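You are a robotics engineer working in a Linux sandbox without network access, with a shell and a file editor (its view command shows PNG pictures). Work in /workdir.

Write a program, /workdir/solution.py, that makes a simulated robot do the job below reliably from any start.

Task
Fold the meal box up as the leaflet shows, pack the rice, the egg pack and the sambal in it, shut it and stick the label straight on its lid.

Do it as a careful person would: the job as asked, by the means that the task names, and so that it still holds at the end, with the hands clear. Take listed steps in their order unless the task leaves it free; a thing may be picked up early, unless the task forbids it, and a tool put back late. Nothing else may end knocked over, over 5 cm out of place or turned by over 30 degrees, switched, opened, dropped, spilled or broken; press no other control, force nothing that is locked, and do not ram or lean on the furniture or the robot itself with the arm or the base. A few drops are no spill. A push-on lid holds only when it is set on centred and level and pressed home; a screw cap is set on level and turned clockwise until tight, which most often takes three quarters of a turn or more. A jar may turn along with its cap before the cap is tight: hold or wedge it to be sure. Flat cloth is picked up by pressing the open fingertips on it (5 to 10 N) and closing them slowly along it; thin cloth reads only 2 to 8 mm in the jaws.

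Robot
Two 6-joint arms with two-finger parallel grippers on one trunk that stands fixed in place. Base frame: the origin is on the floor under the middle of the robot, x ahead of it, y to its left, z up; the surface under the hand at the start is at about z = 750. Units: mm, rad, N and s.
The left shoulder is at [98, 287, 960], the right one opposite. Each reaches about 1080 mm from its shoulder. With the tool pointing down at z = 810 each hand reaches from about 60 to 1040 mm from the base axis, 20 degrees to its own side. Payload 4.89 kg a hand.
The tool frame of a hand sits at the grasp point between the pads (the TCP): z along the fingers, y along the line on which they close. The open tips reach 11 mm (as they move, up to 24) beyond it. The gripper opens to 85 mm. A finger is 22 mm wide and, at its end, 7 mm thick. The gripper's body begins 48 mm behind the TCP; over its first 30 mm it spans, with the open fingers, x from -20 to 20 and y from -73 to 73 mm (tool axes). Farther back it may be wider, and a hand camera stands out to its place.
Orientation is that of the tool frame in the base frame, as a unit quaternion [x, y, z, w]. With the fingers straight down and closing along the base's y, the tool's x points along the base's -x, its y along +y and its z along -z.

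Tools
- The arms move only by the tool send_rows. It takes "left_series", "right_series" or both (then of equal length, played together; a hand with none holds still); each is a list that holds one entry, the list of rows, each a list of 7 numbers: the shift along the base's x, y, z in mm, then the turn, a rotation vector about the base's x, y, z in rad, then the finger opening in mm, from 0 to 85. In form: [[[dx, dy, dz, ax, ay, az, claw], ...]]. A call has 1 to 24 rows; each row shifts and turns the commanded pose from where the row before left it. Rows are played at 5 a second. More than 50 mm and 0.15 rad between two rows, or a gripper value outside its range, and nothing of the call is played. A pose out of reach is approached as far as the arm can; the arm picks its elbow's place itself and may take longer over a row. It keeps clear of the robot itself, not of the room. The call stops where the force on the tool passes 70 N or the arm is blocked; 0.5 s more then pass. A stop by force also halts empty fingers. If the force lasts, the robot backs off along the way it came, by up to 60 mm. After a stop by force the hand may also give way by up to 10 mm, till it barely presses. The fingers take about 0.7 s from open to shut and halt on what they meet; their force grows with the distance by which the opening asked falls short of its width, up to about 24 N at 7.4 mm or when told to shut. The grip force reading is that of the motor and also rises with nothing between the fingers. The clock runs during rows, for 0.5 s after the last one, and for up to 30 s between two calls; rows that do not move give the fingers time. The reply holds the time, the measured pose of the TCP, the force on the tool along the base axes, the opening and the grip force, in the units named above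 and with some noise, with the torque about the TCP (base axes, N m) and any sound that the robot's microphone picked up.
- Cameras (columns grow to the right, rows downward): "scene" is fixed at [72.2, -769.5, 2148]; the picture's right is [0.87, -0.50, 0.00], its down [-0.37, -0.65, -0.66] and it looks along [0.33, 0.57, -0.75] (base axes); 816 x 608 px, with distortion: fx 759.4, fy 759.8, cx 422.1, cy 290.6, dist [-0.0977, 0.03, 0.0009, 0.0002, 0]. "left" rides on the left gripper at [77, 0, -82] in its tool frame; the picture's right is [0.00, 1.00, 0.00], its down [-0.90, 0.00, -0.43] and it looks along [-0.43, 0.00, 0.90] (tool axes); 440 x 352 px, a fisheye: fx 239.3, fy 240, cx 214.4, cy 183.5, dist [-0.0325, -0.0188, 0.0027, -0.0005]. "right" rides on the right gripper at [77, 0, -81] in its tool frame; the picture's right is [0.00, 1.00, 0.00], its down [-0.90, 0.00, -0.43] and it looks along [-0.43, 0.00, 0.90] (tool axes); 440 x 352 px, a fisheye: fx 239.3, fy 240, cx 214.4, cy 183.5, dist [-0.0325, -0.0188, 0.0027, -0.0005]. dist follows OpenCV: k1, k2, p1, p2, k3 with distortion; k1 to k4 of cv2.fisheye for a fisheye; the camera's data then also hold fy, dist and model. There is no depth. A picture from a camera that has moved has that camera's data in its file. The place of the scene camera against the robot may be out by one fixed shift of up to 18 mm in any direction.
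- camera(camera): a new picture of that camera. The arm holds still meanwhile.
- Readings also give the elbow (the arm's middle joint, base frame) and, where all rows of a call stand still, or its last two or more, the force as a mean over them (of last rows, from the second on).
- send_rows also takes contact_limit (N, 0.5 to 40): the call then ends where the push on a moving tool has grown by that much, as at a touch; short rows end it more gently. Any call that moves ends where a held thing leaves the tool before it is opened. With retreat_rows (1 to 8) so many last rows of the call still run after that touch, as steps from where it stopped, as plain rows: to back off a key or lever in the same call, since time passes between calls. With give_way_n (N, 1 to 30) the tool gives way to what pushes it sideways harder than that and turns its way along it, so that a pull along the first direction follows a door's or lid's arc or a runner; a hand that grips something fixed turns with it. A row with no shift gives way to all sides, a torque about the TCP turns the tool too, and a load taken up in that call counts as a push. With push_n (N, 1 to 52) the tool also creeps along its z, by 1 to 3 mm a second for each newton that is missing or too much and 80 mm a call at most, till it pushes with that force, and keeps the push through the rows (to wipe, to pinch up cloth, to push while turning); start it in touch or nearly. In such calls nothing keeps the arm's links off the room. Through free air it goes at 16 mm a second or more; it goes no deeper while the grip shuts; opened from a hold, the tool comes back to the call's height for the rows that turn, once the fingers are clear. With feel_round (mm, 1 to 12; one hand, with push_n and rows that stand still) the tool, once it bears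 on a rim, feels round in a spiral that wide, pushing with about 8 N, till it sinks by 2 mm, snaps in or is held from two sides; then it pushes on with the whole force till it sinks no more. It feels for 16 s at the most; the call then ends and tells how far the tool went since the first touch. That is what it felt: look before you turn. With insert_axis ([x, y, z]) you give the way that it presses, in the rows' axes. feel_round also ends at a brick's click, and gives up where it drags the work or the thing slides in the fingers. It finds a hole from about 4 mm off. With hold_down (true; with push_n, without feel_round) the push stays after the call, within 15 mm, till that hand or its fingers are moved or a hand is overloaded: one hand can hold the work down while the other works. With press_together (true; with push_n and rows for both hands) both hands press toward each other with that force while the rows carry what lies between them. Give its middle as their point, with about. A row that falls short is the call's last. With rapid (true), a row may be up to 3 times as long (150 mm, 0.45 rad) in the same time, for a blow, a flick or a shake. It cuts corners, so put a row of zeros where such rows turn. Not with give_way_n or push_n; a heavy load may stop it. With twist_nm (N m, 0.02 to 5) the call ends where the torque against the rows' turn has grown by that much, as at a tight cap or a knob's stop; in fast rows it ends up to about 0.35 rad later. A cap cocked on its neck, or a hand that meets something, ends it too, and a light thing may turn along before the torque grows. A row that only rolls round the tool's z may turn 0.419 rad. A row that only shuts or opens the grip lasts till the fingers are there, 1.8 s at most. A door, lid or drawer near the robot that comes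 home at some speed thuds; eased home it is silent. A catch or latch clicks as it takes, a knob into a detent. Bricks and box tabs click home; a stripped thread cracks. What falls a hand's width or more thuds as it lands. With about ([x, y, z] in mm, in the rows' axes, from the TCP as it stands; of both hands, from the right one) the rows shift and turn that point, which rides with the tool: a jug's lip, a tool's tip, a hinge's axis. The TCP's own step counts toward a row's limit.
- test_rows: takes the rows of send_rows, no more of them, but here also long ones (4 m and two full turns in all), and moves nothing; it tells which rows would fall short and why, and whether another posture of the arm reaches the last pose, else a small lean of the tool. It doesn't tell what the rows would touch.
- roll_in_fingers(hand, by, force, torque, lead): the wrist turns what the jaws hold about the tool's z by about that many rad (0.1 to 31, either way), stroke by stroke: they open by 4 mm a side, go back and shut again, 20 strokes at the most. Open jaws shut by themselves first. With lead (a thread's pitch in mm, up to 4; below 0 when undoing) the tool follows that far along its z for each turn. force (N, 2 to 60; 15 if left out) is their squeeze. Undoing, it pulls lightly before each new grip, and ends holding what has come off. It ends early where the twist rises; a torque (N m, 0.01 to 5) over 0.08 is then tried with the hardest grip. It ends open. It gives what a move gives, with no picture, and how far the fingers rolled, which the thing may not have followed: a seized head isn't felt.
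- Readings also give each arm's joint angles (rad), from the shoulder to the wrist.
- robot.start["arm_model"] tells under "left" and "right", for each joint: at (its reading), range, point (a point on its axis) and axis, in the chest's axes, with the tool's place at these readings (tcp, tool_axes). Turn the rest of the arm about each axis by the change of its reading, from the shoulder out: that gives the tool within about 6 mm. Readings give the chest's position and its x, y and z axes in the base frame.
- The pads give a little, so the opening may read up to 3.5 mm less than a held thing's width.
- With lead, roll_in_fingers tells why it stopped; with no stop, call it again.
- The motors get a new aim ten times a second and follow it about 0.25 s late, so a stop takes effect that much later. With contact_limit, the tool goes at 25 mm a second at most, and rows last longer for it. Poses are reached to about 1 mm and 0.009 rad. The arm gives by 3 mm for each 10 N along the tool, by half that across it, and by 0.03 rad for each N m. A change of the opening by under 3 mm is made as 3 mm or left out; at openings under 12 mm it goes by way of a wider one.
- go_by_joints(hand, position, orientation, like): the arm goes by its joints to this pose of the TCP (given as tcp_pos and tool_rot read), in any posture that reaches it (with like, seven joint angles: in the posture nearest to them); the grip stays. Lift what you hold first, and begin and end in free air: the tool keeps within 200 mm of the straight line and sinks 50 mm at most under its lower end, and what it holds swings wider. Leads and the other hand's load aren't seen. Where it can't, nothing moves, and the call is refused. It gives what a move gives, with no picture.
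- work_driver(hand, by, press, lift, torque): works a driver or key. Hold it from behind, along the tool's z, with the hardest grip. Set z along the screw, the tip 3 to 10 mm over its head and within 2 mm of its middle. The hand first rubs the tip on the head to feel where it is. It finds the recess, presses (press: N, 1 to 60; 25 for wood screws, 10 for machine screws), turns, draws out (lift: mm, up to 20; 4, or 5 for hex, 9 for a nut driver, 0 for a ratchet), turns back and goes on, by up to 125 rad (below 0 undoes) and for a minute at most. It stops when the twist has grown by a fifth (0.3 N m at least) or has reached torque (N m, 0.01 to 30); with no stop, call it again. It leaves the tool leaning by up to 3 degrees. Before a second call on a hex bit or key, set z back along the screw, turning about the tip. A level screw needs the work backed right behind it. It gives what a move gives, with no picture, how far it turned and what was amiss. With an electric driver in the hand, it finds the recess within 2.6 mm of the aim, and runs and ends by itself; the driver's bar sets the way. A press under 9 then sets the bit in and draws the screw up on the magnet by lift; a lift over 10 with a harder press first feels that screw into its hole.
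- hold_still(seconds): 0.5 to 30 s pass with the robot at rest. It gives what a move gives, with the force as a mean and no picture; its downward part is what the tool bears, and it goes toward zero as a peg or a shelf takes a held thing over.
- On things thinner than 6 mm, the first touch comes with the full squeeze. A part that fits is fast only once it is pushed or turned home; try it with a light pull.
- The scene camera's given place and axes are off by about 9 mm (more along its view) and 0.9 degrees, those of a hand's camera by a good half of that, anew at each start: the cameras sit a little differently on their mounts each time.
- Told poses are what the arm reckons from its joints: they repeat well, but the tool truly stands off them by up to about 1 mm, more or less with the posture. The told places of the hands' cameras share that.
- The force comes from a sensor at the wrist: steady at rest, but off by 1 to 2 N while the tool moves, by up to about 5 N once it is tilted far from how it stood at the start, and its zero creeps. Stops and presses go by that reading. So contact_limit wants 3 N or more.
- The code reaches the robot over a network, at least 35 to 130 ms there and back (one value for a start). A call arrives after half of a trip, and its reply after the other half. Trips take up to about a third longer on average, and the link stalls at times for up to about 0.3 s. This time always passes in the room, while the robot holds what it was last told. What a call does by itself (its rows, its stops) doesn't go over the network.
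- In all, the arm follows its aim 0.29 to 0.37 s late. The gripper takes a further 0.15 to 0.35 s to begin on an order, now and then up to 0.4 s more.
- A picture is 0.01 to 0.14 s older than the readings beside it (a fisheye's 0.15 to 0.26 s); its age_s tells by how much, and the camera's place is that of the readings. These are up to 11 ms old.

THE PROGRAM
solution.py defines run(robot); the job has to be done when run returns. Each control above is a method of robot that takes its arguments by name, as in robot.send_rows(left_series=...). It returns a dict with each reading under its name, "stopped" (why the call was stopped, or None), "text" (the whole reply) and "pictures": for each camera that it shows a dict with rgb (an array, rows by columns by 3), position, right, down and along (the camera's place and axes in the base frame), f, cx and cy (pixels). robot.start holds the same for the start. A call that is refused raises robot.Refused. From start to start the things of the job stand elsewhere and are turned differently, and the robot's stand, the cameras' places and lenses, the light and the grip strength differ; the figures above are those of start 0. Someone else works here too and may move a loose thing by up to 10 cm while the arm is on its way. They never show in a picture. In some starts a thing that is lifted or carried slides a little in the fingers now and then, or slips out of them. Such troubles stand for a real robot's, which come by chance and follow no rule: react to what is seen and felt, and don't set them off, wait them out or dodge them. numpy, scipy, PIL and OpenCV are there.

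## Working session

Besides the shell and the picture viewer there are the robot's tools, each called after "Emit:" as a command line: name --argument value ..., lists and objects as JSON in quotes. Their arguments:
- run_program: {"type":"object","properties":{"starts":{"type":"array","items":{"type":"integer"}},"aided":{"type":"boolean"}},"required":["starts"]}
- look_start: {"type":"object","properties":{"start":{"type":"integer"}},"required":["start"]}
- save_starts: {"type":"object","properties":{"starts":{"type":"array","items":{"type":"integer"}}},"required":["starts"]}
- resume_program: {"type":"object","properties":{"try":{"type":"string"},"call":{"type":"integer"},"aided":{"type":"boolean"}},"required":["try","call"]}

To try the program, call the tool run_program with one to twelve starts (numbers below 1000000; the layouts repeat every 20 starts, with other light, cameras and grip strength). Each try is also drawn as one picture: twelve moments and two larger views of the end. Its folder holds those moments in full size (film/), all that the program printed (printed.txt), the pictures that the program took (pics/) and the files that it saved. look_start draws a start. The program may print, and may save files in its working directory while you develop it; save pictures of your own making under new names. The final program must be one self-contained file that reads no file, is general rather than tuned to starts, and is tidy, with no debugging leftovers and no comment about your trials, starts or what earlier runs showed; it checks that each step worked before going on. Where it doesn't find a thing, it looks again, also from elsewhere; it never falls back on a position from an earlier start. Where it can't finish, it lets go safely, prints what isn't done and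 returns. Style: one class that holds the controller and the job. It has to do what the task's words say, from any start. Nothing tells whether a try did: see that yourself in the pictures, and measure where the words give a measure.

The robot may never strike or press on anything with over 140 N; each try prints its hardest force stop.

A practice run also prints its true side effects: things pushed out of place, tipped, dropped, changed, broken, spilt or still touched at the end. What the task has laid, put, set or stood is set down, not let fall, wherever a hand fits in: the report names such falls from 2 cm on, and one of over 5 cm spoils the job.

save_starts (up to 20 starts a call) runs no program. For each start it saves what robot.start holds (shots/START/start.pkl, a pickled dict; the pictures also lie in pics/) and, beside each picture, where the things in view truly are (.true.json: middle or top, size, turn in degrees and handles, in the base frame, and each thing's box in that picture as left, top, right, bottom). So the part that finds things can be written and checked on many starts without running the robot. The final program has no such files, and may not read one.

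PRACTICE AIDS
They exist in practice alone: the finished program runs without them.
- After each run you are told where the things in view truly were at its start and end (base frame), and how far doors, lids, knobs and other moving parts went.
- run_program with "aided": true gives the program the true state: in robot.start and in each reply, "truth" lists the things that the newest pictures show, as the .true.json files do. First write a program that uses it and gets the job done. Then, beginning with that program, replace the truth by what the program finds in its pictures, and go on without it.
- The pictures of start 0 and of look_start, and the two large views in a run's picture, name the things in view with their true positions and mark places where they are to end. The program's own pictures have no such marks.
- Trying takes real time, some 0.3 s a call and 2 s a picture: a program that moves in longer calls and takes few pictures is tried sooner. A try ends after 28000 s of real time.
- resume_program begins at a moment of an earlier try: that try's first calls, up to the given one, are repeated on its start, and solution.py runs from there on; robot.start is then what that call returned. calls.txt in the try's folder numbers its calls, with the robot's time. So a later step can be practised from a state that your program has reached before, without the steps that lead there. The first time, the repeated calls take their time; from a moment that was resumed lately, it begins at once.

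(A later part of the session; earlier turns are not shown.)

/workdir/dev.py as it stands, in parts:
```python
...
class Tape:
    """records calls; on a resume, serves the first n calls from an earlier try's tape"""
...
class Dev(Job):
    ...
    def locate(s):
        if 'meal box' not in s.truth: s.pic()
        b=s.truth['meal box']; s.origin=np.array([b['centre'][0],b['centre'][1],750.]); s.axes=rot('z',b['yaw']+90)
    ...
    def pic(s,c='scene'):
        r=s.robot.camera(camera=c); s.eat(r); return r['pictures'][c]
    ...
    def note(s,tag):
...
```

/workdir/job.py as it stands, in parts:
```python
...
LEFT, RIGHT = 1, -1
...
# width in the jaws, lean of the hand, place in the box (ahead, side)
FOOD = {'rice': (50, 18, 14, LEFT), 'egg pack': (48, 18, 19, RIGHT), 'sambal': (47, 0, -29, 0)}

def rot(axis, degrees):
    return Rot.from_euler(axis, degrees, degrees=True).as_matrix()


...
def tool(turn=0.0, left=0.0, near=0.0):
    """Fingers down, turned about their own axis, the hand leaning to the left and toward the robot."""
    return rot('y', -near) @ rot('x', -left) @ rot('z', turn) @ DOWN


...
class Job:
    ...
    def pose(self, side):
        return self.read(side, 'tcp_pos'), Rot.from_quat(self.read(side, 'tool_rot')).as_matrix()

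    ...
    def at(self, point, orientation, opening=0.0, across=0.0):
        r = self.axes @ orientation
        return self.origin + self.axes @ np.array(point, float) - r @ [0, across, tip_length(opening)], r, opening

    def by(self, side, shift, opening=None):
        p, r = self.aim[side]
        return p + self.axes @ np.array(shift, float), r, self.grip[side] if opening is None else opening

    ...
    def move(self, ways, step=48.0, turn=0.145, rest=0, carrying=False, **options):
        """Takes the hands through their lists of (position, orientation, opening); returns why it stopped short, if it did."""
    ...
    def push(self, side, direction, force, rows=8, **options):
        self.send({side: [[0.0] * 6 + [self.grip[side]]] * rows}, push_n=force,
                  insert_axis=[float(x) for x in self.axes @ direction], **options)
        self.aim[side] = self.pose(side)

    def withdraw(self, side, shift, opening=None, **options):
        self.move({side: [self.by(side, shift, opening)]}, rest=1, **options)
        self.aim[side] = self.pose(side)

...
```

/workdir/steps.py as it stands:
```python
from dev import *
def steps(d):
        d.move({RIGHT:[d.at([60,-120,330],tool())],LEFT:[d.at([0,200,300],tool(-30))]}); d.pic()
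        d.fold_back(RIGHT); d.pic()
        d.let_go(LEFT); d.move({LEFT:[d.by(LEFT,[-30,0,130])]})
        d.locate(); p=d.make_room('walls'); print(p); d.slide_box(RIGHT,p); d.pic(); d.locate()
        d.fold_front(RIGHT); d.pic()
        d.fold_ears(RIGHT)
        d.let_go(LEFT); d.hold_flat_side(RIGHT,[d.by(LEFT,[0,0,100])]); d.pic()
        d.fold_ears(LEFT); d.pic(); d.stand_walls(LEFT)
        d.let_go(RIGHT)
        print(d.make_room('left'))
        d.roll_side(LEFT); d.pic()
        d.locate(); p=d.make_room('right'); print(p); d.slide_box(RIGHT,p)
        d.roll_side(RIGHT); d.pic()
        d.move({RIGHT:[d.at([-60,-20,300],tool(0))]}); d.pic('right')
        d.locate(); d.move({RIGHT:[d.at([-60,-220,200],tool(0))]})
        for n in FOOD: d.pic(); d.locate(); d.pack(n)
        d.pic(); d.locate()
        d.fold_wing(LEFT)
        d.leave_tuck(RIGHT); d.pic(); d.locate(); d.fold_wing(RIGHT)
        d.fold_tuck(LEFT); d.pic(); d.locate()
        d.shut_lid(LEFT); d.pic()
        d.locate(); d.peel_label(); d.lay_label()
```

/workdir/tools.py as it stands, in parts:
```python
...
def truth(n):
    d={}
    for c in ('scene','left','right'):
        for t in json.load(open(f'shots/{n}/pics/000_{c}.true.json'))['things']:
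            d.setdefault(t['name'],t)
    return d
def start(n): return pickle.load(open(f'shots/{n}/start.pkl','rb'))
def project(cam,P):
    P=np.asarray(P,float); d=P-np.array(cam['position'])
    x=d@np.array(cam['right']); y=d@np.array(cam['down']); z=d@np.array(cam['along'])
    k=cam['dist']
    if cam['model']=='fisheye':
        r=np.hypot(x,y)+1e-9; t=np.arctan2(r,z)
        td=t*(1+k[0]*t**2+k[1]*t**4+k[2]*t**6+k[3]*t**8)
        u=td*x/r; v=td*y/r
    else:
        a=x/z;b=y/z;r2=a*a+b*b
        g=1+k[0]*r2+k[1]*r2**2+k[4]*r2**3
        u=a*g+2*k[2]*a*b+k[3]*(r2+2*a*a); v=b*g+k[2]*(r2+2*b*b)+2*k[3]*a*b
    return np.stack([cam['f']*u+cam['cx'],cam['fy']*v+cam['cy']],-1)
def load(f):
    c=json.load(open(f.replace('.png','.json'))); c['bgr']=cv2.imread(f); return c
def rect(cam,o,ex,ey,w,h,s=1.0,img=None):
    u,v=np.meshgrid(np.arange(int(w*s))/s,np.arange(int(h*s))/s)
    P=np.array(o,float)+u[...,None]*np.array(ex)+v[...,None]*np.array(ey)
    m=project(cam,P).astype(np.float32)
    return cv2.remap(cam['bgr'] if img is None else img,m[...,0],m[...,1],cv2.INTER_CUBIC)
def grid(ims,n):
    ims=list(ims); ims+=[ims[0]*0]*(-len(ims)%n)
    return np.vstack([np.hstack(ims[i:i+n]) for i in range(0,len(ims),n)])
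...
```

View /workdir/v/a.png

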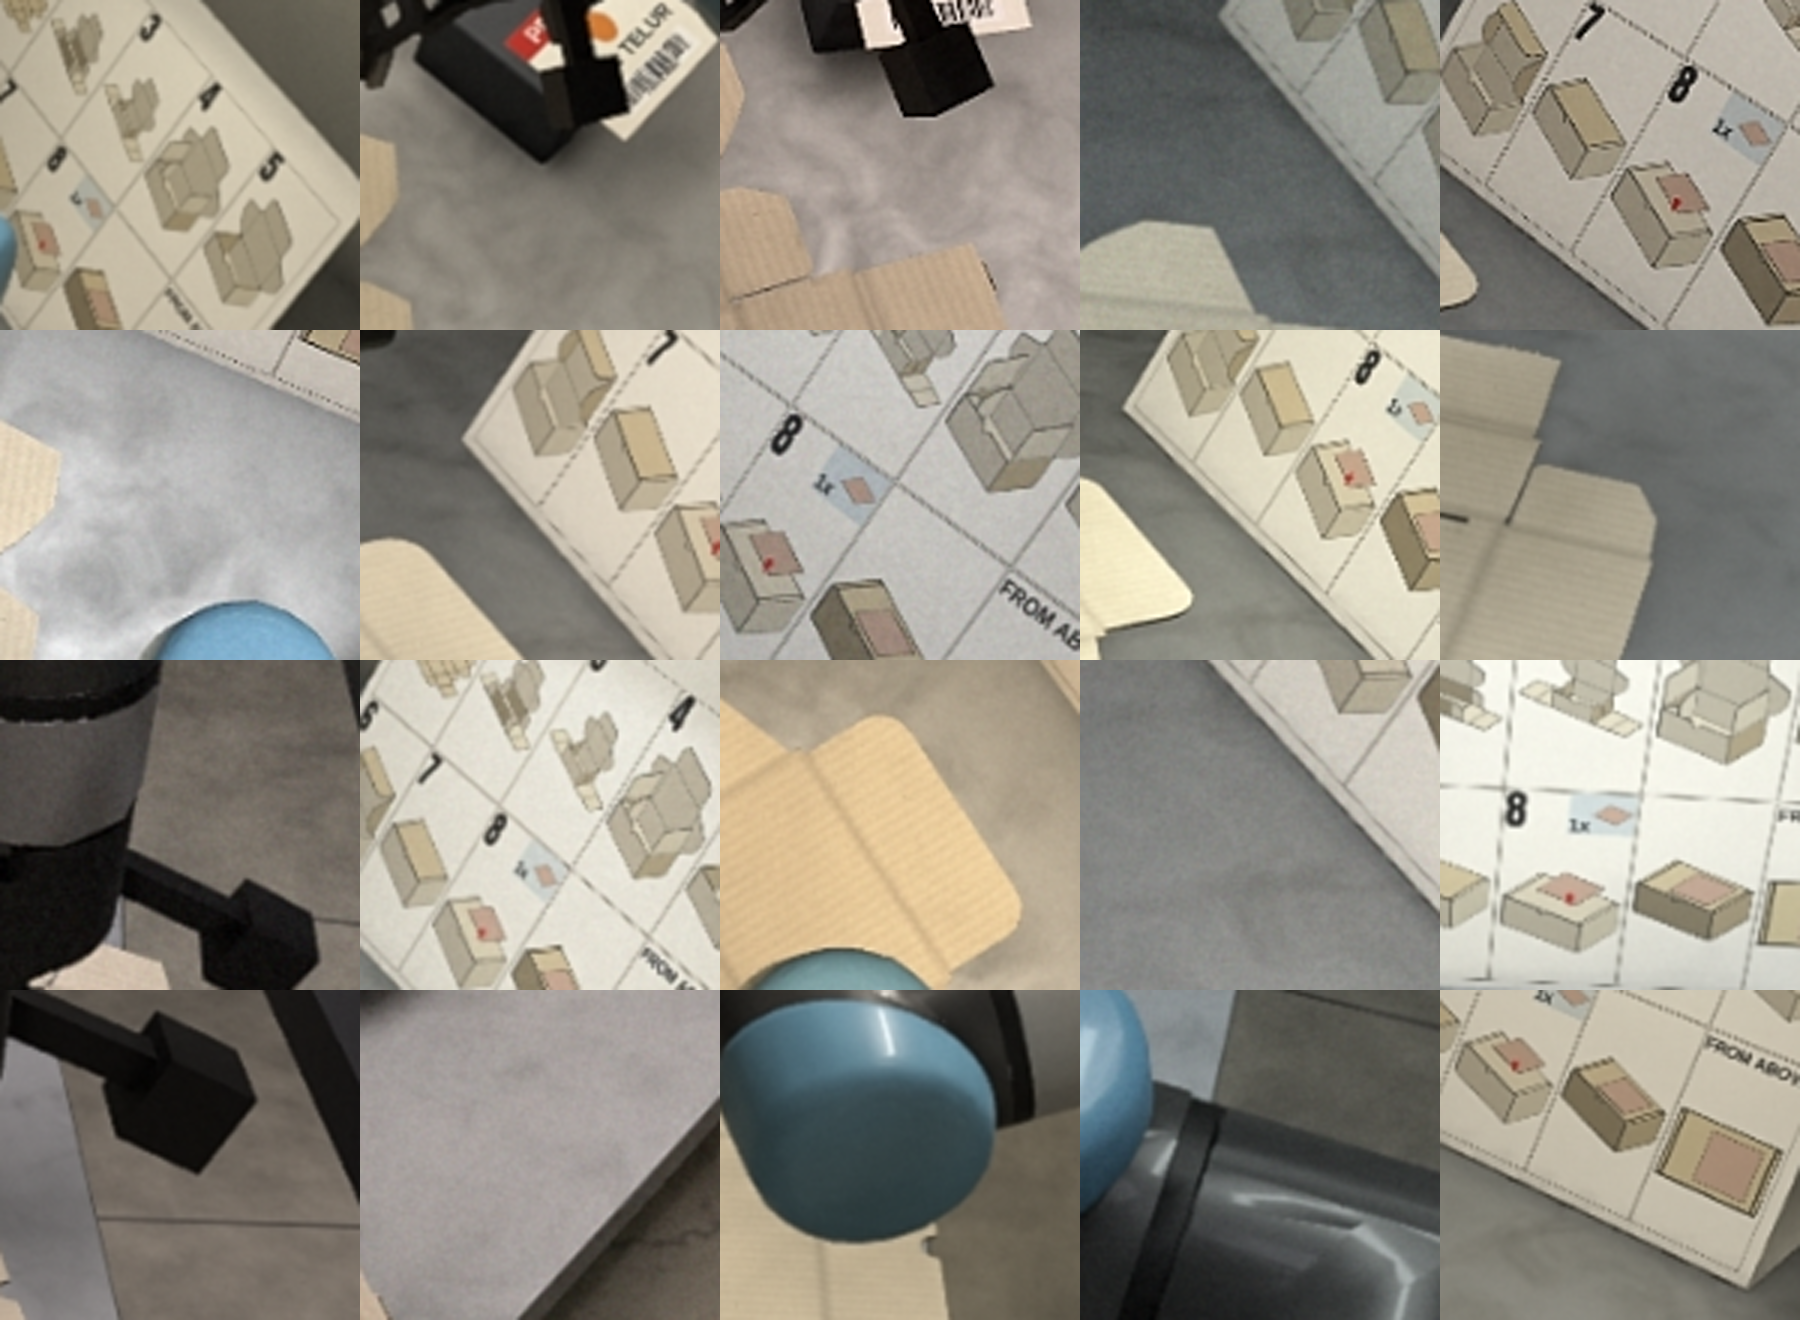

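```bash
cd /workdir; cat model.py; cat fake.py; cat t2.py; cat lib.py | head -30
```

```text
"""Offline geometry: hand, box panels, arm kinematics."""
import numpy as np, cv2
from functools import lru_cache
from scipy.spatial.transform import Rotation as Rot
from lib import Rx,Ry,Rz,DOWN
def tipz(g):
    p0=np.radians(-6); return 24-57*(np.cos(p0)-np.cos(np.arcsin(g/114+np.sin(p0))))
def prism(yh,x0,x1):
    return [np.array([[x,y,24-h] for y,h in yh]) for x in (x0,x1)]
def bar(a,b,w):
    a=np.array(a,float);b=np.array(b,float);d=(b-a)/np.linalg.norm(b-a);n=np.array([-d[1],d[0]])*w/2
    return [a-n-d*w/3,a+n-d*w/3,b+n+d*w/3,b-n+d*w/3]
@lru_cache(None)
def hand(g):
    t=24-tipz(g); y=g/2; P={}
    k=np.array([np.interp(g,[0,30,85],[60,64,67]),np.interp(g,[0,30,85],[94,101,118])])
    for s,n in ((1,'+'),(-1,'-')):
        m=lambda L:[(s*a,b) for a,b in L]
        P['pad'+n]=prism(m([(y,t),(y+7,t),(y+7,t+40),(y,t+40)]),-11,11)
        P['back'+n]=prism(m([(y+7,t+7),(y+13,t+7),(y+13,t+45),(y+7,t+45)]),-11,11)
        P['foll'+n]=prism(m([(y+5,t+42),(y+15,t+43),(y+30,t+48),(y+30,t+58),(y+5,t+54)]),-14,14)
        P['coup'+n]=prism(m(bar((y+25,t+53),k,12)),-14,14)
        P['link'+n]=prism(m(bar((y+8,t+50),(13,110),12)),-19.5,19.5)
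        P['drv'+n]=prism(m(bar(k,(32,108),13)),-14,14)
    P['palm']=prism([(-28,78),(28,78),(44,105),(40,130),(-40,130),(-44,105)],-17,17)
    a=np.linspace(0,2*np.pi,12,endpoint=False)
    P['body']=[np.stack([40*np.cos(a),40*np.sin(a),0*a+24-h],1) for h in (115,215)]
    P['wrist']=[np.stack([45*np.cos(a),45*np.sin(a),0*a+24-h],1) for h in (215,325)]
    P['box']=prism([(-20,108),(20,108),(20,160),(-20,160)],-60,-36)
    q=np.array([(62,114),(86,102),(101,140),(78,150)])
    P['cam']=[np.array([[x,yy,24-h] for x,h in q]) for yy in (-20,20)]
    q=np.array([(36,142),(72,126),(78,138),(40,156)])
    P['brk']=[np.array([[x,yy,24-h] for x,h in q]) for yy in (-10,10)]
    return P
@lru_cache(None)
def cloud(g,d=4.0):
    out={}
    for n,(A,B) in hand(g).items():
        pts=[]; dd=d*(2 if n in('body','wrist') else 1)
        ring=lambda Q:np.vstack([np.linspace(Q[i],Q[(i+1)%len(Q)],int(np.linalg.norm(A[i]-A[(i+1)%len(Q)])/dd)+2) for i in range(len(Q))])
        a,b=ring(A),ring(B)
        for f in np.linspace(0,1,int(np.linalg.norm(A[0]-B[0])/dd)+2): pts.append(a+(b-a)*f)
        for r in (a,b):
            for f in (0.33,0.66): pts.append(r.mean(0)+(r-r.mean(0))*f)
        out[n]=np.vstack(pts)
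    return out
def rectp(u0,u1,v0,v1): return [(u0,v0),(u1,v0),(u1,v1),(u0,v1)]
def panels(**a):
    """name -> (R,t,outline in flat coordinates); angles in degrees"""
    out={}; I=(np.eye(3),np.array([0,0,1.3]))
    def fold(par,R,piv):
        piv=np.array(piv,float); return par[0]@R, par[0]@(piv-R@piv)+par[1]
    g=lambda k:a.get(k,0)
    F=fold(I,Ry(g('F')),(-60.4,0,0)); B=fold(I,Ry(-g('B')),(60.4,0,0)); L=fold(B,Ry(-g('lid')),(133.5,0,0)); T=fold(L,Ry(-g('tuck')),(251,0,0))
    out['base']=I+(rectp(-60.4,60.4,-98.4,98.4),); out['F']=F+(rectp(-133.5,-60.4,-95,95),); out['B']=B+(rectp(60.4,133.5,-95,95),)
    out['lid']=L+(rectp(133.5,251,-87,87),); out['tuck']=T+([(251,-82),(297,-82),(311,-76),(317,-62),(317,62),(311,76),(297,82),(251,82)],)
    for s,n in ((1,'L'),(-1,'R')):
        m=lambda P,k=1:[(k*u,s*v) for u,v in P]
        ear=[(63,95),(130,95),(130,127),(116,150),(63,150)]
        out[n+'fe']=fold(F,Rx(s*g(n+'fe')),(0,s*95,0))+(m(ear,-1),)
        out[n+'be']=fold(B,Rx(s*g(n+'be')),(0,s*95,0))+(m(ear),)
        out[n+'wing']=fold(L,Rx(s*g(n+'wing')),(0,s*86.9,0))+(m([(135,87),(142,110),(157,130),(185,147),(205,152.5),(220,153),(243,87)]),)
        O=fold(I,Rx(s*g(n+'out')),(0,s*98.4,0)); W=fold(O,Rx(s*g(n+'top')),(0,s*171.3,0)); N=fold(W,Rx(s*g(n+'in')),(0,s*178.2,0))
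        out[n+'out']=O+(m(rectp(-62,62,98.4,171.3)),); out[n+'top']=W+(m(rectp(-60,60,171.3,178.2)),); out[n+'in']=N+(m([(-57.5,178.2),(57.5,178.2),(54.5,249),(-54.5,249)]),)
    return out
def pdist(P,R,t,poly):
    q=(P-t)@R; poly=np.array(poly,float); a=poly; b=np.roll(poly,-1,0); e=b-a
    w=q[:,None,:2]-a[None]; f=np.clip((w*e).sum(-1)/(e*e).sum(-1),0,1); d=np.linalg.norm(w-f[...,None]*e,axis=-1).min(1)
    c=e[None,:,0]*w[...,1]-e[None,:,1]*w[...,0]; ins=(c>=0).all(1)|(c<=0).all(1)
    z=np.abs(q[:,2])
    return np.where(ins,z-1.3,np.hypot(d,np.maximum(z-1.3,0)))
def clear(p,R,g,pan,lim=12,skip=()):
    """list of (distance, part, panel) under lim; p = TCP in the box frame"""
    out=[]
    for n,c in cloud(round(g)).items():
        P=c@R.T+p
        if P[:,2].min()<lim: out.append((round(P[:,2].min(),1),n,'table'))
        for k,(Rk,t,poly) in pan.items():
            if k in skip: continue
            if np.abs((P-t)@Rk[:,2]).min()>lim+2: continue
            d=pdist(P,Rk,t,poly).min()
            if d<lim: out.append((round(d,1),n,k))
    return sorted(out)
def render(pan,hands,az=-30,el=30,s=1.1,size=(440,400),c=(20,0,90)):
    from scipy.spatial import ConvexHull
    V=(Rz(az)@Ry(el)); f,r,u=V[:,0],-V[:,1],V[:,2]
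    polys=[]
    for k,(R,t,poly) in pan.items(): polys.append((np.array([R@[a,b,0]+t for a,b in poly]),(140,190,220)))
    for p,R,g in hands:
        for n,(A,B) in hand(round(g)).items():
            A=A@R.T+p;B=B@R.T+p; col=(90,90,200) if n=='cam' else (130,130,130)
            polys+=[(A,col),(B,col)]+[(np.array([A[i],A[(i+1)%len(A)],B[(i+1)%len(A)],B[i]]),col) for i in range(len(A))]
    W,H=size; im=np.full((H,W,3),255,np.uint8); zb=np.full((H,W),1e9); yy,xx=np.mgrid[:H,:W]
    for Q,col in polys:
        Q=Q-np.array(c); x=W/2+s*Q@r; y=H/2-s*Q@u; z=Q@f
        n=np.cross(Q[1]-Q[0],Q[2]-Q[1]); n/=np.linalg.norm(n)+1e-9
        if abs(n@f)<0.02: continue
        co=np.linalg.lstsq(np.stack([x,y,0*x+1],1),z,rcond=None)[0]
        m=np.zeros((H,W),np.uint8); pts=np.round(np.stack([x,y],1)).astype(np.int32); cv2.fillPoly(m,[pts],1); cv2.polylines(m,[pts],True,2)
        zz=co[0]*xx+co[1]*yy+co[2]; k=(m>0)&(zz<zb); zb[k]=zz[k]
        im[k]=np.array(col)*(0.6+0.4*abs(n@f)); im[k&(m==2)]=40
    return im
class Arm:
    J=[0,1,3,4,5,6]
    def __init__(s,m,chest=(0,0,960)):
        s.at=np.array(m['at'])[s.J]; s.ax=np.array(m['axis'])[s.J]; s.ax/=np.linalg.norm(s.ax,axis=1)[:,None]; s.pt=np.array(m['point'])[s.J]+chest
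        s.rng=np.array(m['range'])[s.J]; s.tcp=np.array(m['tcp'])+chest; s.R=Rot.from_matrix(np.array(m['tool_axes']).T).as_matrix(); s.q=s.at.copy()
    def fk(s,q):
        R=np.eye(3); t=np.zeros(3); A=[];P=[]
        Rs=Rot.from_rotvec(s.ax*(q-s.at)[:,None]).as_matrix()
        for Rj,a,p in zip(Rs,s.ax,s.pt):
            A.append(R@a); P.append(R@p+t); t=R@(p-Rj@p)+t; R=R@Rj
        return R@s.tcp+t,R@s.R,np.array(A),np.array(P)
    def ik(s,p,R,q=None,n=30):
        q=(s.q if q is None else q).copy()
        for _ in range(n):
            pp,RR,A,P=s.fk(q); e=np.r_[(p-pp)/200,Rot.from_matrix(R@RR.T).as_rotvec()]
            J=np.vstack([np.cross(A,pp-P).T/200,A.T])
            if np.abs(e).max()<5e-4: break
            d=J.T@np.linalg.solve(J@J.T+1e-3*np.eye(6),e); d*=min(1,0.3/np.abs(d).max()); q=np.clip(q+d,s.rng[:,0],s.rng[:,1])
        return q,np.linalg.norm(e[:3])*200,np.degrees(np.linalg.norm(e[3:])),np.linalg.svd(J)[1][-1]
"""Kinematic stand-in for the robot: checks reach, joint limits and clearances offline."""
import numpy as np
from scipy.spatial.transform import Rotation as Rot
import tools, model
class Fake:
    class Refused(Exception): pass
    def __init__(s,n,check=True):
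        s.start=tools.start(n); s.T=tools.truth(n); s.start['truth']=list(s.T.values()); s._n=0; s.clock=0; s.job=None; s.log=[]; s.check=check
        s.arm={h:model.Arm(s.start['arm_model'][h]) for h in('left','right')}
        s.cmd={h:[np.array(s.start[h+'_tcp_pos'],float),Rot.from_quat(s.start[h+'_tool_rot']).as_matrix(),85] for h in s.arm}
    def reply(s):
        r=dict(s.start); s._n+=1; r['clock']=round(s.clock,1); r['text']=''; r['stopped']=None
        for h,(p,R,g) in s.cmd.items():
            r[h+'_tcp_pos']=p.copy(); r[h+'_tool_rot']=Rot.from_matrix(R).as_quat(); r[h+'_gripper_width']=g
        return r
    def send_rows(s,left_series=None,right_series=None,push_n=None,insert_axis=None,**o):
        S={h:x[0] for h,x in(('left',left_series),('right',right_series)) if x}
        N=len(list(S.values())[0]); assert N<=24
        for i in range(N):
            for h,rows in S.items():
                r=np.array(rows[i]); c=s.cmd[h]; k=3 if o.get('rapid') else 1
                assert np.linalg.norm(r[:3])<=50*k and np.linalg.norm(r[3:6])<=0.15*k,r
                c[0]=c[0]+r[:3]; c[1]=Rot.from_rotvec(r[3:6]).as_matrix()@c[1]; c[2]=r[6]
                if push_n and i==0: c[0]=c[0]+np.array(insert_axis)*(3.2 if insert_axis[2] else 6.8)
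                a=s.arm[h]; q,e,er,sv=a.ik(c[0],c[1]); dq=np.abs(q-a.q).max(); a.q=q
                s.log.append(dict(n=s._n+1,h=h,p=c[0],R=c[1],g=c[2],q=q,e=e,er=er,sv=sv,dq=dq,shape=dict(s.job.shape),o=s.job.origin,B=s.job.axes,tag=getattr(s.job,'tag','')))
        s.clock+=0.2*N+0.65
        return s.reply()
    def hold_still(s,seconds): s.clock+=seconds+0.15; return s.reply()
    def camera(s,camera): s._n+=1; return dict(pictures={camera:None},truth=s.start['truth'])
def report(f,geo=True,lim=6):
    seen={}
    for L in f.log:
        a=f.arm[L['h']]; m=np.minimum(L['q']-a.rng[:,0],a.rng[:,1]-L['q']); out=[]
        if L['e']>1.5 or L['er']>1: out.append(('reach',-round(L['e'])))
        if m.min()<0.1: out.append((f'limit{m.argmin()}',round(m.min(),2)))
        if L['sv']<0.12: out.append(('sing',round(L['sv'],2)))
        if geo:
            p=L['B'].T@(L['p']-L['o']); R=L['B'].T@L['R']
            for d,part,pan in model.clear(p,R,L['g'],model.panels(**L['shape']),lim):
                if part[:3] not in('pad','bac'): out.append((part+'/'+pan,d))
        for k,v in out:
            key=(L['n'],L['tag'],L['h'][0],k); seen[key]=min(v,seen.get(key,1e9))
    return seen
from fake import *
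from steps import *
class D(Dev):
    def note(s,t): s.tag=t
    def locate(s):
        if not s.origin[0]: super().locate()
    def fold_ears(s,side):
        super().fold_ears(side); k='LR'[side<0]; s.shape.update({k+'fe':84,k+'be':84})
    def roll_side(s,side):
        super().roll_side(side); k='LR'[side<0]; s.shape.update({k+'out':90,k+'top':90,k+'in':90,k+'fe':90,k+'be':90,'B':89,'F':89})
    def fold_wing(s,side):
        super().fold_wing(side); s.shape['LR'[side<0]+'wing']=86
    def fold_tuck(s,side):
        s.shape['tuck']=70; super().fold_tuck(side); s.shape['tuck']=52
import os; f=Fake(int(os.environ.get("N",0))); d=D(f); f.job=d
steps(d)
r=report(f,geo=not os.environ.get('NOGEO'),lim=3); print(round(f.clock),{k:float(v) for k,v in r.items()})
import sys
if len(sys.argv)>1:
  for L in f.log:
    if L['n'] in map(int,sys.argv[1:]):
        p=L['B'].T@(L['p']-L['o']); R=L['B'].T@L['R']
        print(L['n'],L['h'][0],p+R[:,2]*24,[(float(a),b,c) for a,b,c in model.clear(p,R,L['g'],model.panels(**L['shape']),8)[:3]])
import numpy as np, time, cv2
from scipy.spatial.transform import Rotation as Rot, Slerp
np.set_printoptions(precision=1,suppress=True,linewidth=200)
DOWN=Rot.from_quat([0,1,0,0]).as_matrix()
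def Rz(a): return Rot.from_euler('z',a,degrees=True).as_matrix()
def Ry(a): return Rot.from_euler('y',a,degrees=True).as_matrix()
def Rx(a): return Rot.from_euler('x',a,degrees=True).as_matrix()
def unit(v): v=np.array(v,float); return v/np.linalg.norm(v)
SH={'meal box front wall':'F','meal box back wall':'B','meal box lid':'lid','meal box tuck flap':'tuck'}
for s in ('left','right'):
    for k,n in (('front ear','fe'),('back ear','be'),('outer wall','out'),('wall top','top'),('inner wall','in'),('lid wing','wing')):
        SH[f'meal box {s} {k}']=s[0].upper()+n
class Dev:
    def __init__(s,r):
        s.r=r; s.st=r.start; s.cmd={}; s.g={}; s.t0=time.time()
        for h in ('left','right'):
            s.sync(h); s.g[h]=float(np.clip(s.st[h+'_gripper_width'],0,85))
        s.box()
    def sync(s,h): s.cmd[h]=s.pose(h)
    def pose(s,h): return np.array(s.st[h+'_tcp_pos'],float),Rot.from_quat(s.st[h+'_tool_rot']).as_matrix()
    def thing(s,n):
        for t in s.st.get('truth',[]):
            if t['name']==n: return t
    def box(s):
        b=s.thing('meal box')
        if b: s.o=np.array([b['centre'][0],b['centre'][1],750.]); s.B=Rz(b['yaw']+90)
    def P(s,u,v=None,z=None): return s.o+s.B@np.array(u if v is None else [u,v,z],float)
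    def tip(s,h,L=24):
        p,R=s.pose(h); return s.B.T@(p+R[:,2]*L-s.o)
    def T(s,p,R,g=None,at=(0,0,24)):
```

```bash
cd /workdir; python - <<'E'
from tools import *
ims=[]
for n in range(20):
    T=truth(n); s=start(n)
    b=T['meal box']; L=T['label']; e=T['egg pack']
    print(n,'box',b['centre'][:2],b['yaw']+90,'label',L['centre'][:2],L['yaw']+90,'egg',e['centre'][:2],e['yaw'],'L',np.round(s['left_tcp_pos']),'R',np.round(s['right_tcp_pos']),np.round(s['chest position']))
    W=np.zeros((int(950*.32),int(1400*.32),3)); N=np.zeros(W.shape[:2]+(1,))+1e-6
    for cam in ('left','right'):
        c=load(f'shots/{n}/pics/000_{cam}.png')
        a=rect(c,[1150,700,750],[0,-1,0],[-1,0,0],1400,950,.32).astype(float)
        u,v=np.meshgrid(np.arange(a.shape[1])/.32,np.arange(a.shape[0])/.32)
        w=(a.max(2)>50)*np.exp(-((700-u-c['position'][1])**2+(1150-v-c['position'][0])**2)/150**2)+1e-30
        W+=a*w[...,None]; N=N*(cam!='left')+w[...,None]
    a=(W/N).astype(np.uint8); cv2.putText(a,str(n),(4,20),0,0.7,(0,255,255),2); ims.append(a)
cv2.imwrite('v/a.png',grid(ims,4))
E
```

```text
0 box [505.0, 119.0] -2.0 label [673.0, -202.0] -4.0 egg [690.0, 415.0] 15.0 L [ 575.  429. 1089.] R [ 560.  -28. 1080.] [ -0.   0. 960.]
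1 box [425.0, -20.0] -14.0 label [609.0, -349.0] 31.0 egg [666.0, 315.0] -95.0 L [ 622.  420. 1035.] R [ 531. -178. 1041.] [ -0.  -0. 960.]
2 box [476.0, -19.0] -11.0 label [625.0, -317.0] -20.0 egg [720.0, 335.0] -102.0 L [ 553.  373. 1040.] R [ 552.  -96. 1090.] [ -0.   0. 960.]
3 box [642.0, 77.0] -29.0 label [739.0, -235.0] 15.0 egg [645.0, 429.0] -101.0 L [ 618.  444. 1072.] R [ 557.  -65. 1071.] [ -0.   0. 960.]
4 box [539.0, 93.0] 5.0 label [629.0, -336.0] 33.0 egg [650.0, 401.0] -104.0 L [ 583.  466. 1070.] R [ 548. -117. 1019.] [ -0.  -0. 960.]
5 box [585.0, 34.0] 13.0 label [692.0, -321.0] -14.0 egg [712.0, 396.0] 69.0 L [ 631.  427. 1066.] R [ 588. -146. 1019.] [ -0.   0. 960.]
6 box [422.0, 36.0] 3.0 label [501.0, -329.0] -2.0 egg [590.0, 382.0] -12.0 L [ 499.  430. 1001.] R [ 555.  -82. 1071.] [  0.   0. 960.]
7 box [376.0, -76.0] 4.0 label [530.0, -462.0] 11.0 egg [622.0, 255.0] 163.0 L [ 627.  261. 1002.] R [ 612. -210. 1049.] [  0.  -0. 960.]
8 box [515.0, 74.0] 0.0 label [596.0, -317.0] 22.0 egg [669.0, 359.0] -111.0 L [ 556.  442. 1094.] R [ 629.  -82. 1003.] [ -0.   0. 960.]
9 box [561.0, -30.0] 16.0 label [641.0, -390.0] -13.0 egg [550.0, 335.0] -58.0 L [ 608.  393. 1084.] R [ 581. -218. 1010.] [ -0.  -0. 960.]
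10 box [488.0, 66.0] -19.0 label [631.0, -290.0] -6.0 egg [626.0, 405.0] -100.0 L [449. 389. 993.] R [ 552. -100. 1002.] [ -0.   0. 960.]
11 box [505.0, -77.0] -37.0 label [624.0, -431.0] 6.0 egg [492.0, 311.0] 48.0 L [561. 336. 993.] R [ 579. -212. 1036.] [ -0.  -0. 960.]
12 box [535.0, 25.0] -10.0 label [678.0, -277.0] -14.0 egg [571.0, 424.0] 75.0 L [ 498.  335. 1088.] R [ 557.  -64. 1017.] [  0.  -0. 960.]
13 box [404.0, 126.0] -7.0 label [600.0, -230.0] -26.0 egg [661.0, 401.0] -91.0 L [ 520.  461. 1004.] R [561.  18. 994.] [  0.  -0. 960.]
14 box [546.0, -25.0] 27.0 label [680.0, -339.0] 21.0 egg [692.0, 371.0] -7.0 L [ 641.  429. 1043.] R [ 702. -224.  996.] [ -0.   0. 960.]
15 box [546.0, 10.0] 8.0 label [631.0, -329.0] 16.0 egg [671.0, 415.0] 80.0 L [ 546.  461. 1080.] R [ 541. -148. 1089.] [ -0.  -0. 960.]
16 box [612.0, -19.0] -31.0 label [622.0, -443.0] -1.0 egg [604.0, 273.0] 105.0 L [ 613.  321. 1092.] R [ 536. -165. 1032.] [  0.   0. 960.]
17 box [429.0, 26.0] 5.0 label [613.0, -328.0] -15.0 egg [643.0, 437.0] 129.0 L [ 536.  407. 1034.] R [ 560.  -21. 1005.] [ -0.   0. 960.]
18 box [601.0, -41.0] 1.0 label [636.0, -407.0] 0.0 egg [670.0, 325.0] 111.0 L [ 499.  256. 1090.] R [ 541. -145. 1061.] [  0.  -0. 960.]
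19 box [464.0, -44.0] 36.0 label [548.0, -435.0] 2.0 egg [645.0, 298.0] 96.0 L [ 682.  323. 1000.] R [ 603. -164. 1026.] [ -0.   0. 960.]
```

View /workdir/v/a.png

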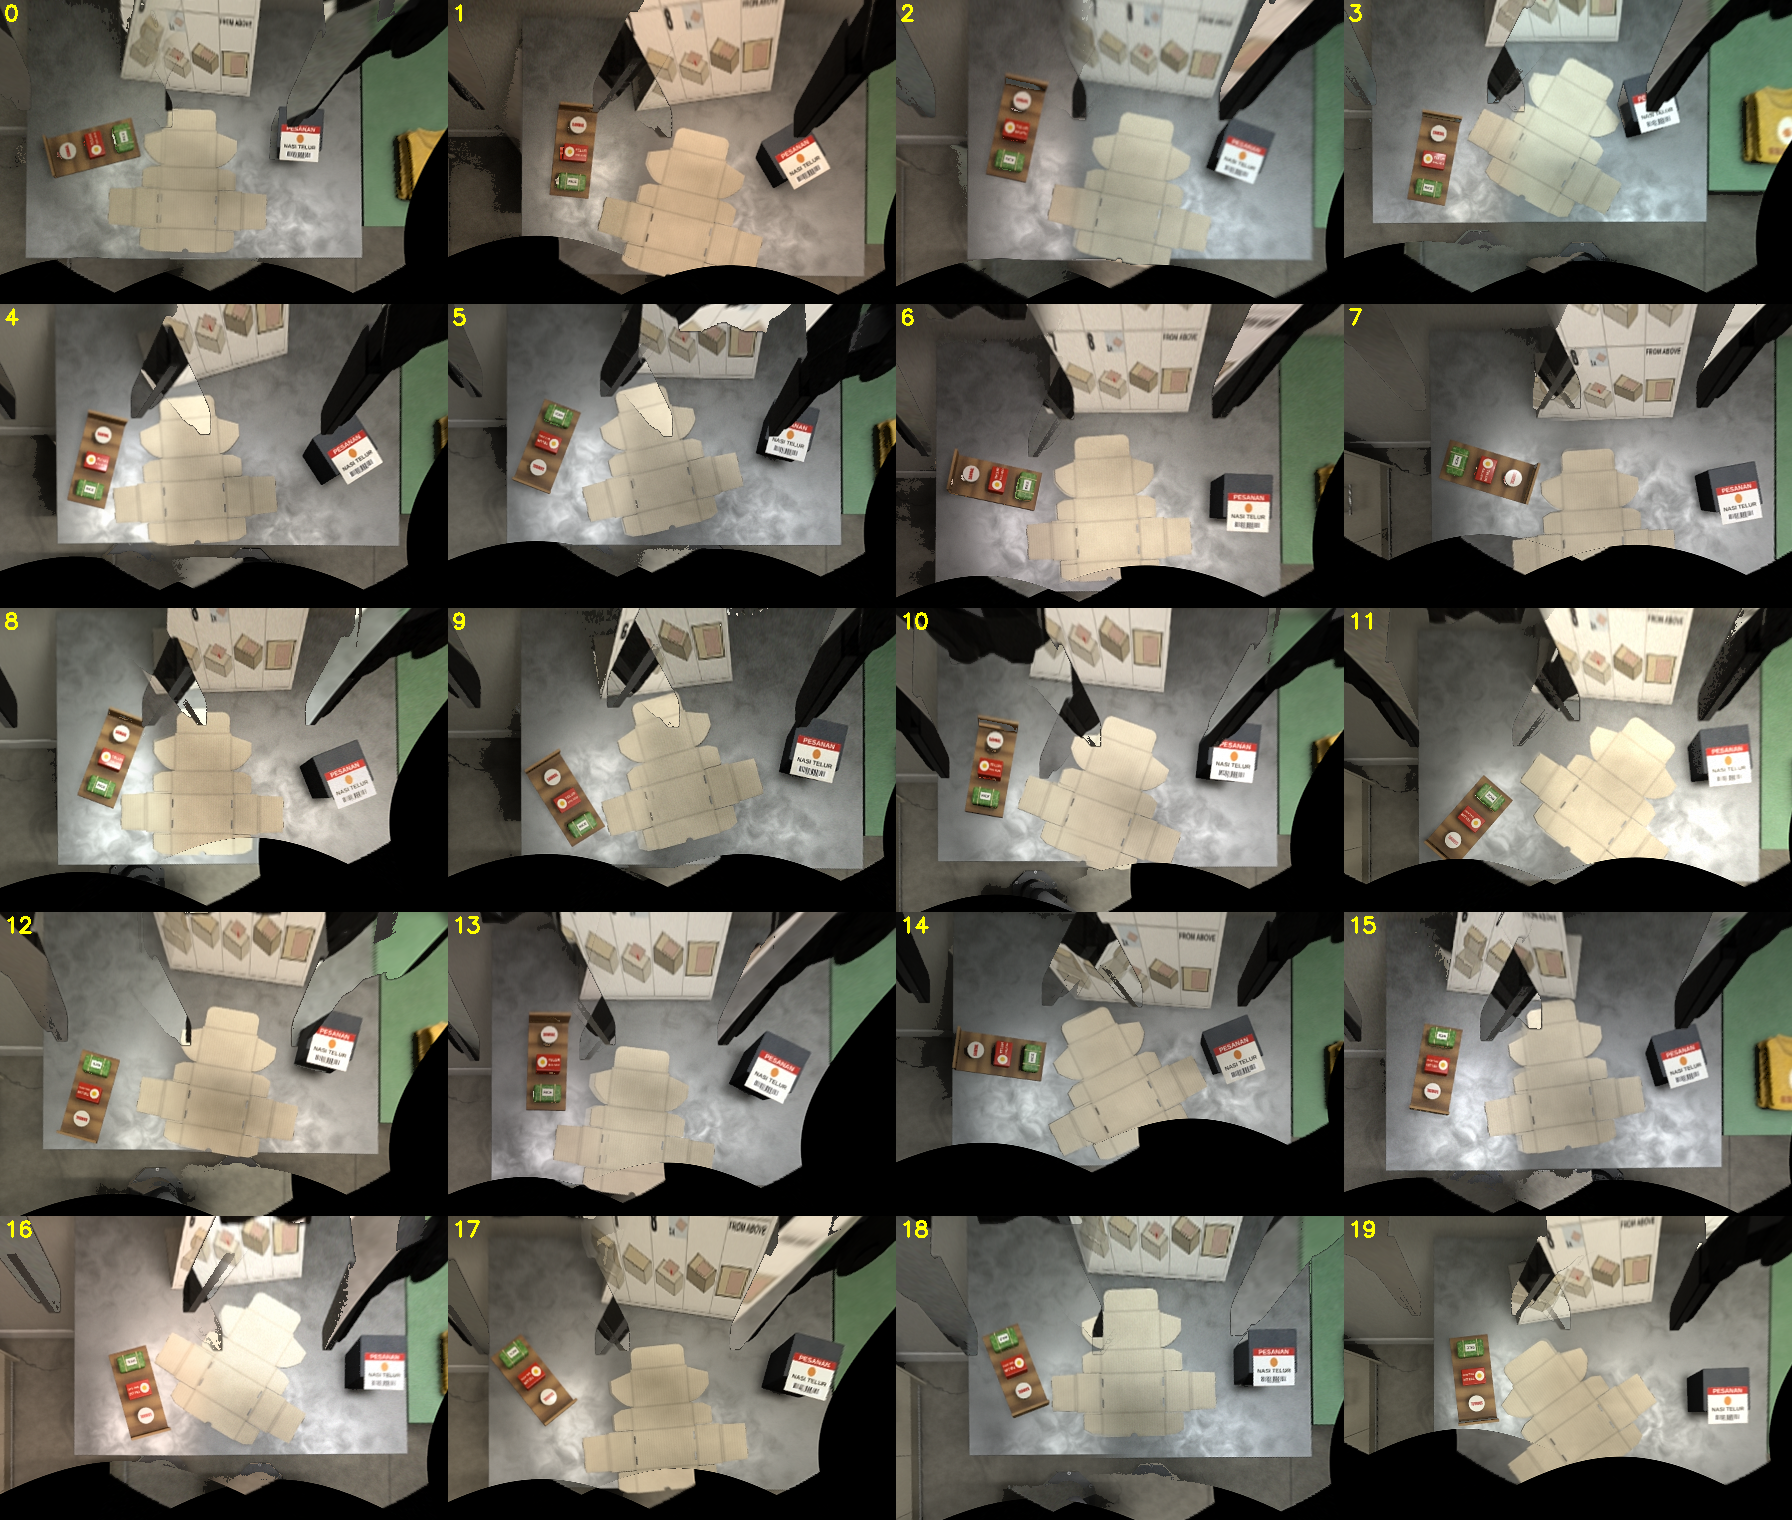

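```bash
cd /workdir; cat > lab.py <<'E'
from dev import *
def test(robot):
    d=Dev(robot); side=RIGHT
    d.move({LEFT:[d.by(LEFT,[0,0,10])]})
    for force,(du,dv,dt) in ((6,(-30,20,15)),(12,(0,30,10)),(20,(30,-30,-10)),(10,(-20,20,12))):
        d.pic(); d.locate()
        r=tool()
        d.move({side:[d.at([10,0,60],r,85),d.at([10,0,6],r,85)]})
        d.push(side,[0,0,-1],force,rows=8); d.note('pressed')
        p,r=d.aim[side]; origin=d.origin+d.axes@[du,dv,0]; turn=rot('z',dt)
        d.move({side:[(origin+turn@(p-d.origin),turn@r,85)]},step=8,turn=0.04,rest=1,push_n=force)
        d.origin,d.axes=origin,turn@d.axes; d.aim[side]=d.pose(side); d.note(f'slid {force}')
        d.withdraw(side,[0,0,60]); d.note('up')
E
cat > solution.py <<'E'
import sys; sys.path.insert(0,'/workdir')
from lab import *
def run(robot): test(Tape(robot))
E
```

```text
(no output)
```

Emit:
run_program --starts '[3]' --aided true

```text
start 3: the program ran to its end; ended at 31 s after 22 calls; force stops 0; side effects: none; picture: runs/053_start3/film.png
truly, at the start (base frame, mm): meal box middle [642.0, 77.0, 751.0], turned -119.0 degrees; rice middle [561.0, 445.0, 768.0], turned -101.0 degrees; meal box inside top [646.0, 75.0, 753.0], turned -119.0 degrees; egg pack middle [645.0, 429.0, 768.0], turned -101.0 degrees; sambal middle [723.0, 414.0, 767.0], turned -101.0 degrees; label middle [739.0, -235.0, 825.0], turned -75.0 degrees; meal board middle [650.0, 428.0, 765.0], turned -101.0 degrees; meal box right wall top middle [558.0, -76.0, 751.0], turned to 0.0 degrees (shut 90.0, open 0.0); meal box right outer wall middle [577.0, -41.0, 751.0], turned to -0.0 degrees (shut 90.0, open 0.0); meal box right inner wall middle [539.0, -111.0, 751.0], turned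 to 0.0 degrees (shut 90.0, open 0.0); meal box right front ear middle [500.0, 16.0, 751.0], turned to -0.0 degrees (shut 90.0, open 0.0); meal box right back ear middle [667.0, -76.0, 751.0], turned to 0.0 degrees (shut 90.0, open 0.0); meal box front wall middle [558.0, 124.0, 751.0], turned to 0.0 degrees (shut 90.0, open 0.0); meal box back wall middle [727.0, 30.0, 751.0], turned to -0.0 degrees (shut 90.0, open 0.0); meal box right lid wing middle [756.0, -116.0, 751.0], turned to 0.0 degrees (shut 90.0, open 0.0); meal box left front ear middle [618.0, 230.0, 751.0], turned to -0.0 degrees (shut 90.0, open 0.0)
truly, at the end (base frame, mm): meal box middle [659.0, 99.0, 752.0], turned -117.0 degrees; rice middle [561.0, 445.0, 768.0], turned -101.0 degrees; meal box inside top [663.0, 97.0, 753.0], turned -117.0 degrees; egg pack middle [645.0, 429.0, 768.0], turned -101.0 degrees; sambal middle [723.0, 414.0, 767.0], turned -101.0 degrees; label middle [739.0, -235.0, 825.0], turned -75.0 degrees; meal box front wall middle [573.0, 142.0, 752.0], turned to 0.2 degrees (shut 90.0, open 0.0); meal box back wall middle [746.0, 55.0, 752.0], turned to -0.0 degrees (shut 90.0, open 0.0); meal box left outer wall middle [720.0, 219.0, 752.0], turned to 0.0 degrees (shut 90.0, open 0.0); meal box left front ear middle [629.0, 251.0, 752.0], turned to 0.0 degrees (shut 90.0, open 0.0); meal box right outer wall middle [599.0, -22.0, 752.0], turned to 0.1 degrees (shut 90.0, open 0.0); meal box left back ear middle [800.0, 165.0, 752.0], turned to 0.1 degrees (shut 90.0, open 0.0); meal box right front ear middle [519.0, 33.0, 752.0], turned to 0.3 degrees (shut 90.0, open 0.0); meal box left wall top middle [738.0, 255.0, 752.0], turned to 0.0 degrees (shut 90.0, open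 0.0); meal box right back ear middle [690.0, -53.0, 752.0], turned to 0.3 degrees (shut 90.0, open 0.0); meal box right wall top middle [581.0, -57.0, 752.0], turned to -0.1 degrees (shut 90.0, open 0.0)
truly, parts that move: meal box right wall top turns from 90 (shut) to 0 (open) degrees: 0 at the start, -0.1 to 0 on the way, -0.1 at the end; meal box right outer wall turns from 90 (shut) to 0 (open) degrees: -0 at the start, -0 to 0.1 on the way, 0.1 at the end; meal box right inner wall turns from 90 (shut) to 0 (open) degrees: 0 at the start, 0 to 0 on the way, 0 at the end; meal box right front ear turns from 90 (shut) to 0 (open) degrees: -0 at the start, -0 to 0.3 on the way, 0.3 at the end; meal box right back ear turns from 90 (shut) to 0 (open) degrees: 0 at the start, 0 to 0.3 on the way, 0.3 at the end; meal box front wall turns from 90 (shut) to 0 (open) degrees: 0 at the start, 0 to 0.2 on the way, 0.2 at the end; meal box back wall turns from 90 (shut) to 0 (open) degrees: -0 at the start, -0 to -0 on the way, -0 at the end; meal box right lid wing turns from 90 (shut) to 0 (open) degrees: 0 at the start, 0 to 0 on the way, 0 at the end
pressed #4 t=6.2 |l [-199.1 309.8 320.7] F[-0.1 0.3 -0.1] w85 |r [9.6 0.3 2.4] F[-0.2 -1.8 7. ] w86 | 
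slid 6 #5 t=8.4 |l [-88.2 323.7 320.6] F[-0.3 0.1 0. ] w85 |r [10.6 -0. 2.3] F[1.8 -1.6 5.3] w86 | box[11.7 -11.6 0. ] yaw-12 tilt0
up #6 t=9.6 |r [9.5 -0.2 59.8] F[0.2 -0.3 0. ] w85 | box[11.7 -11.6 0. ] yaw-12 tilt0
pressed #9 t=13.4 |l [-167.4 307.2 320.7] F[-0.5 0.8 -0.1] w85 |r [10.3 0.3 2.4] F[-2.1 -3.5 13. ] w86 | 
slid 12 #10 t=15.2 |l [-116.6 302.1 320.7] F[-1.2 0.6 -0.3] w85 |r [11. -0.8 1.8] F[-1.4 -4.3 10.2] w86 | box[1.5 -13.1 0. ] yaw-8 tilt0
up #11 t=16.4 |r [10.6 0.3 57. ] F[0.1 -0.4 -0.5] w85 | box[1.5 -13.1 0. ] yaw-8 tilt0
pressed #14 t=20.0 |l [-161. 295.6 320.8] F[-0.1 -0.1 -0.2] w85 |r [10.5 0.4 2.2] F[-3.3 -4.4 20.2] w86 | 
slid 20 #15 t=22.0 |l [-244.8 287.6 320.7] F[-0.1 0.5 -0.8] w85 |r [8.5 1.6 -0.3] F[-5.3 2.8 15.8] w88 | box[-7.2 13.9 0. ] yaw6 tilt0
     >> ['stopped in row 3 (right hand): the held thing left the tool; the commanded pose is now the measured one']
up #17 t=24.1 |r [8.4 1.2 60. ] F[0.2 -0.1 -0.2] w85 | box[-7.2 13.9 0. ] yaw6 tilt0
pressed #20 t=27.8 |l [-207.4 296.5 320.9] F[-0.2 0.4 0.1] w85 |r [9.5 0.4 2.3] F[-1.1 -2.3 11.1] w86 | 
slid 10 #21 t=29.8 |l [-125.8 309.5 320.9] F[-0.4 0.2 0. ] w85 |r [11.3 -1.1 2.1] F[2.3 -4.8 11.3] w86 | box[9.6 -10.8 0. ] yaw-11 tilt0
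up #22 t=31.0 |r [9.6 0.1 56.8] F[0.4 0. -0.2] w85 | box[8.7 -11.1 1. ] yaw-11 tilt0
```

```bash
cd /workdir; python - <<'E'
import tools,model,numpy as np
np.set_printoptions(precision=2,suppress=True,linewidth=200)
s=tools.start(0)
for h in('left','right'):
    a=model.Arm(s['arm_model'][h]); p,R,A,P=a.fk(a.q); print(h,p,s[h+'_elbow']); print(np.hstack([A,P,a.rng,a.q[:,None]]))
print(s['pictures']['left'].keys(), {k:v for k,v in s['pictures']['left'].items() if k!='rgb'})
E
```

```text
left [ 574.6  429.  1089.2] [70.1, 415.9, 1385.1]
[[   0.      0.     -1.     60.    420.    960.     -2.97    2.97   -0.28]
 [  -0.28    0.96    0.     98.3   287.4   960.     -1.66    1.95    0.02]
 [  -0.28    0.96    0.     70.3   415.7  1384.9     0.03    2.86    1.69]
 [   0.28   -0.96    0.    443.4   523.4  1331.2    -1.15    4.76    1.71]
 [   0.96    0.28   -0.    478.6   401.3  1331.2    -2.97    2.97    1.57]
 [   0.      0.      1.    574.7   429.   1231.2    -3.05    3.05   -0.28]]
right [ 560.   -28.3 1079.8] [175.0, -356.1, 1363.9]
[[   0.      0.      1.     60.   -420.    960.     -2.97    2.97    0.45]
 [  -0.44    0.9     0.     -0.3  -295.9   960.     -1.66    1.95    0.31]
 [  -0.44    0.9     0.    174.8  -356.5  1364.3     0.03    2.86    1.37]
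 [   0.44   -0.9     0.    525.4  -186.2  1321.8    -1.15    4.76    1.68]
 [  -0.9    -0.44   -0.    469.9   -72.   1321.8    -2.97    2.97    1.57]
 [   0.     -0.     -1.    559.9   -28.3  1221.8    -3.05    3.05    0.45]]
dict_keys(['position', 'right', 'down', 'along', 'f', 'cx', 'cy', 'fy', 'dist', 'model', 'age_s', 'rgb']) {'position': array([ 497.6,  429.7, 1171. ]), 'right': array([ 0.,  1., -0.]), 'down': array([ 0.9 , -0.  ,  0.43]), 'along': array([ 0.43, -0.  , -0.9 ]), 'f': 239.3, 'cx': 214.4, 'cy': 183.5, 'fy': 240.0, 'dist': array([-0.03, -0.02,  0.  , -0.  ]), 'model': 'fisheye', 'age_s': 0.256}
```

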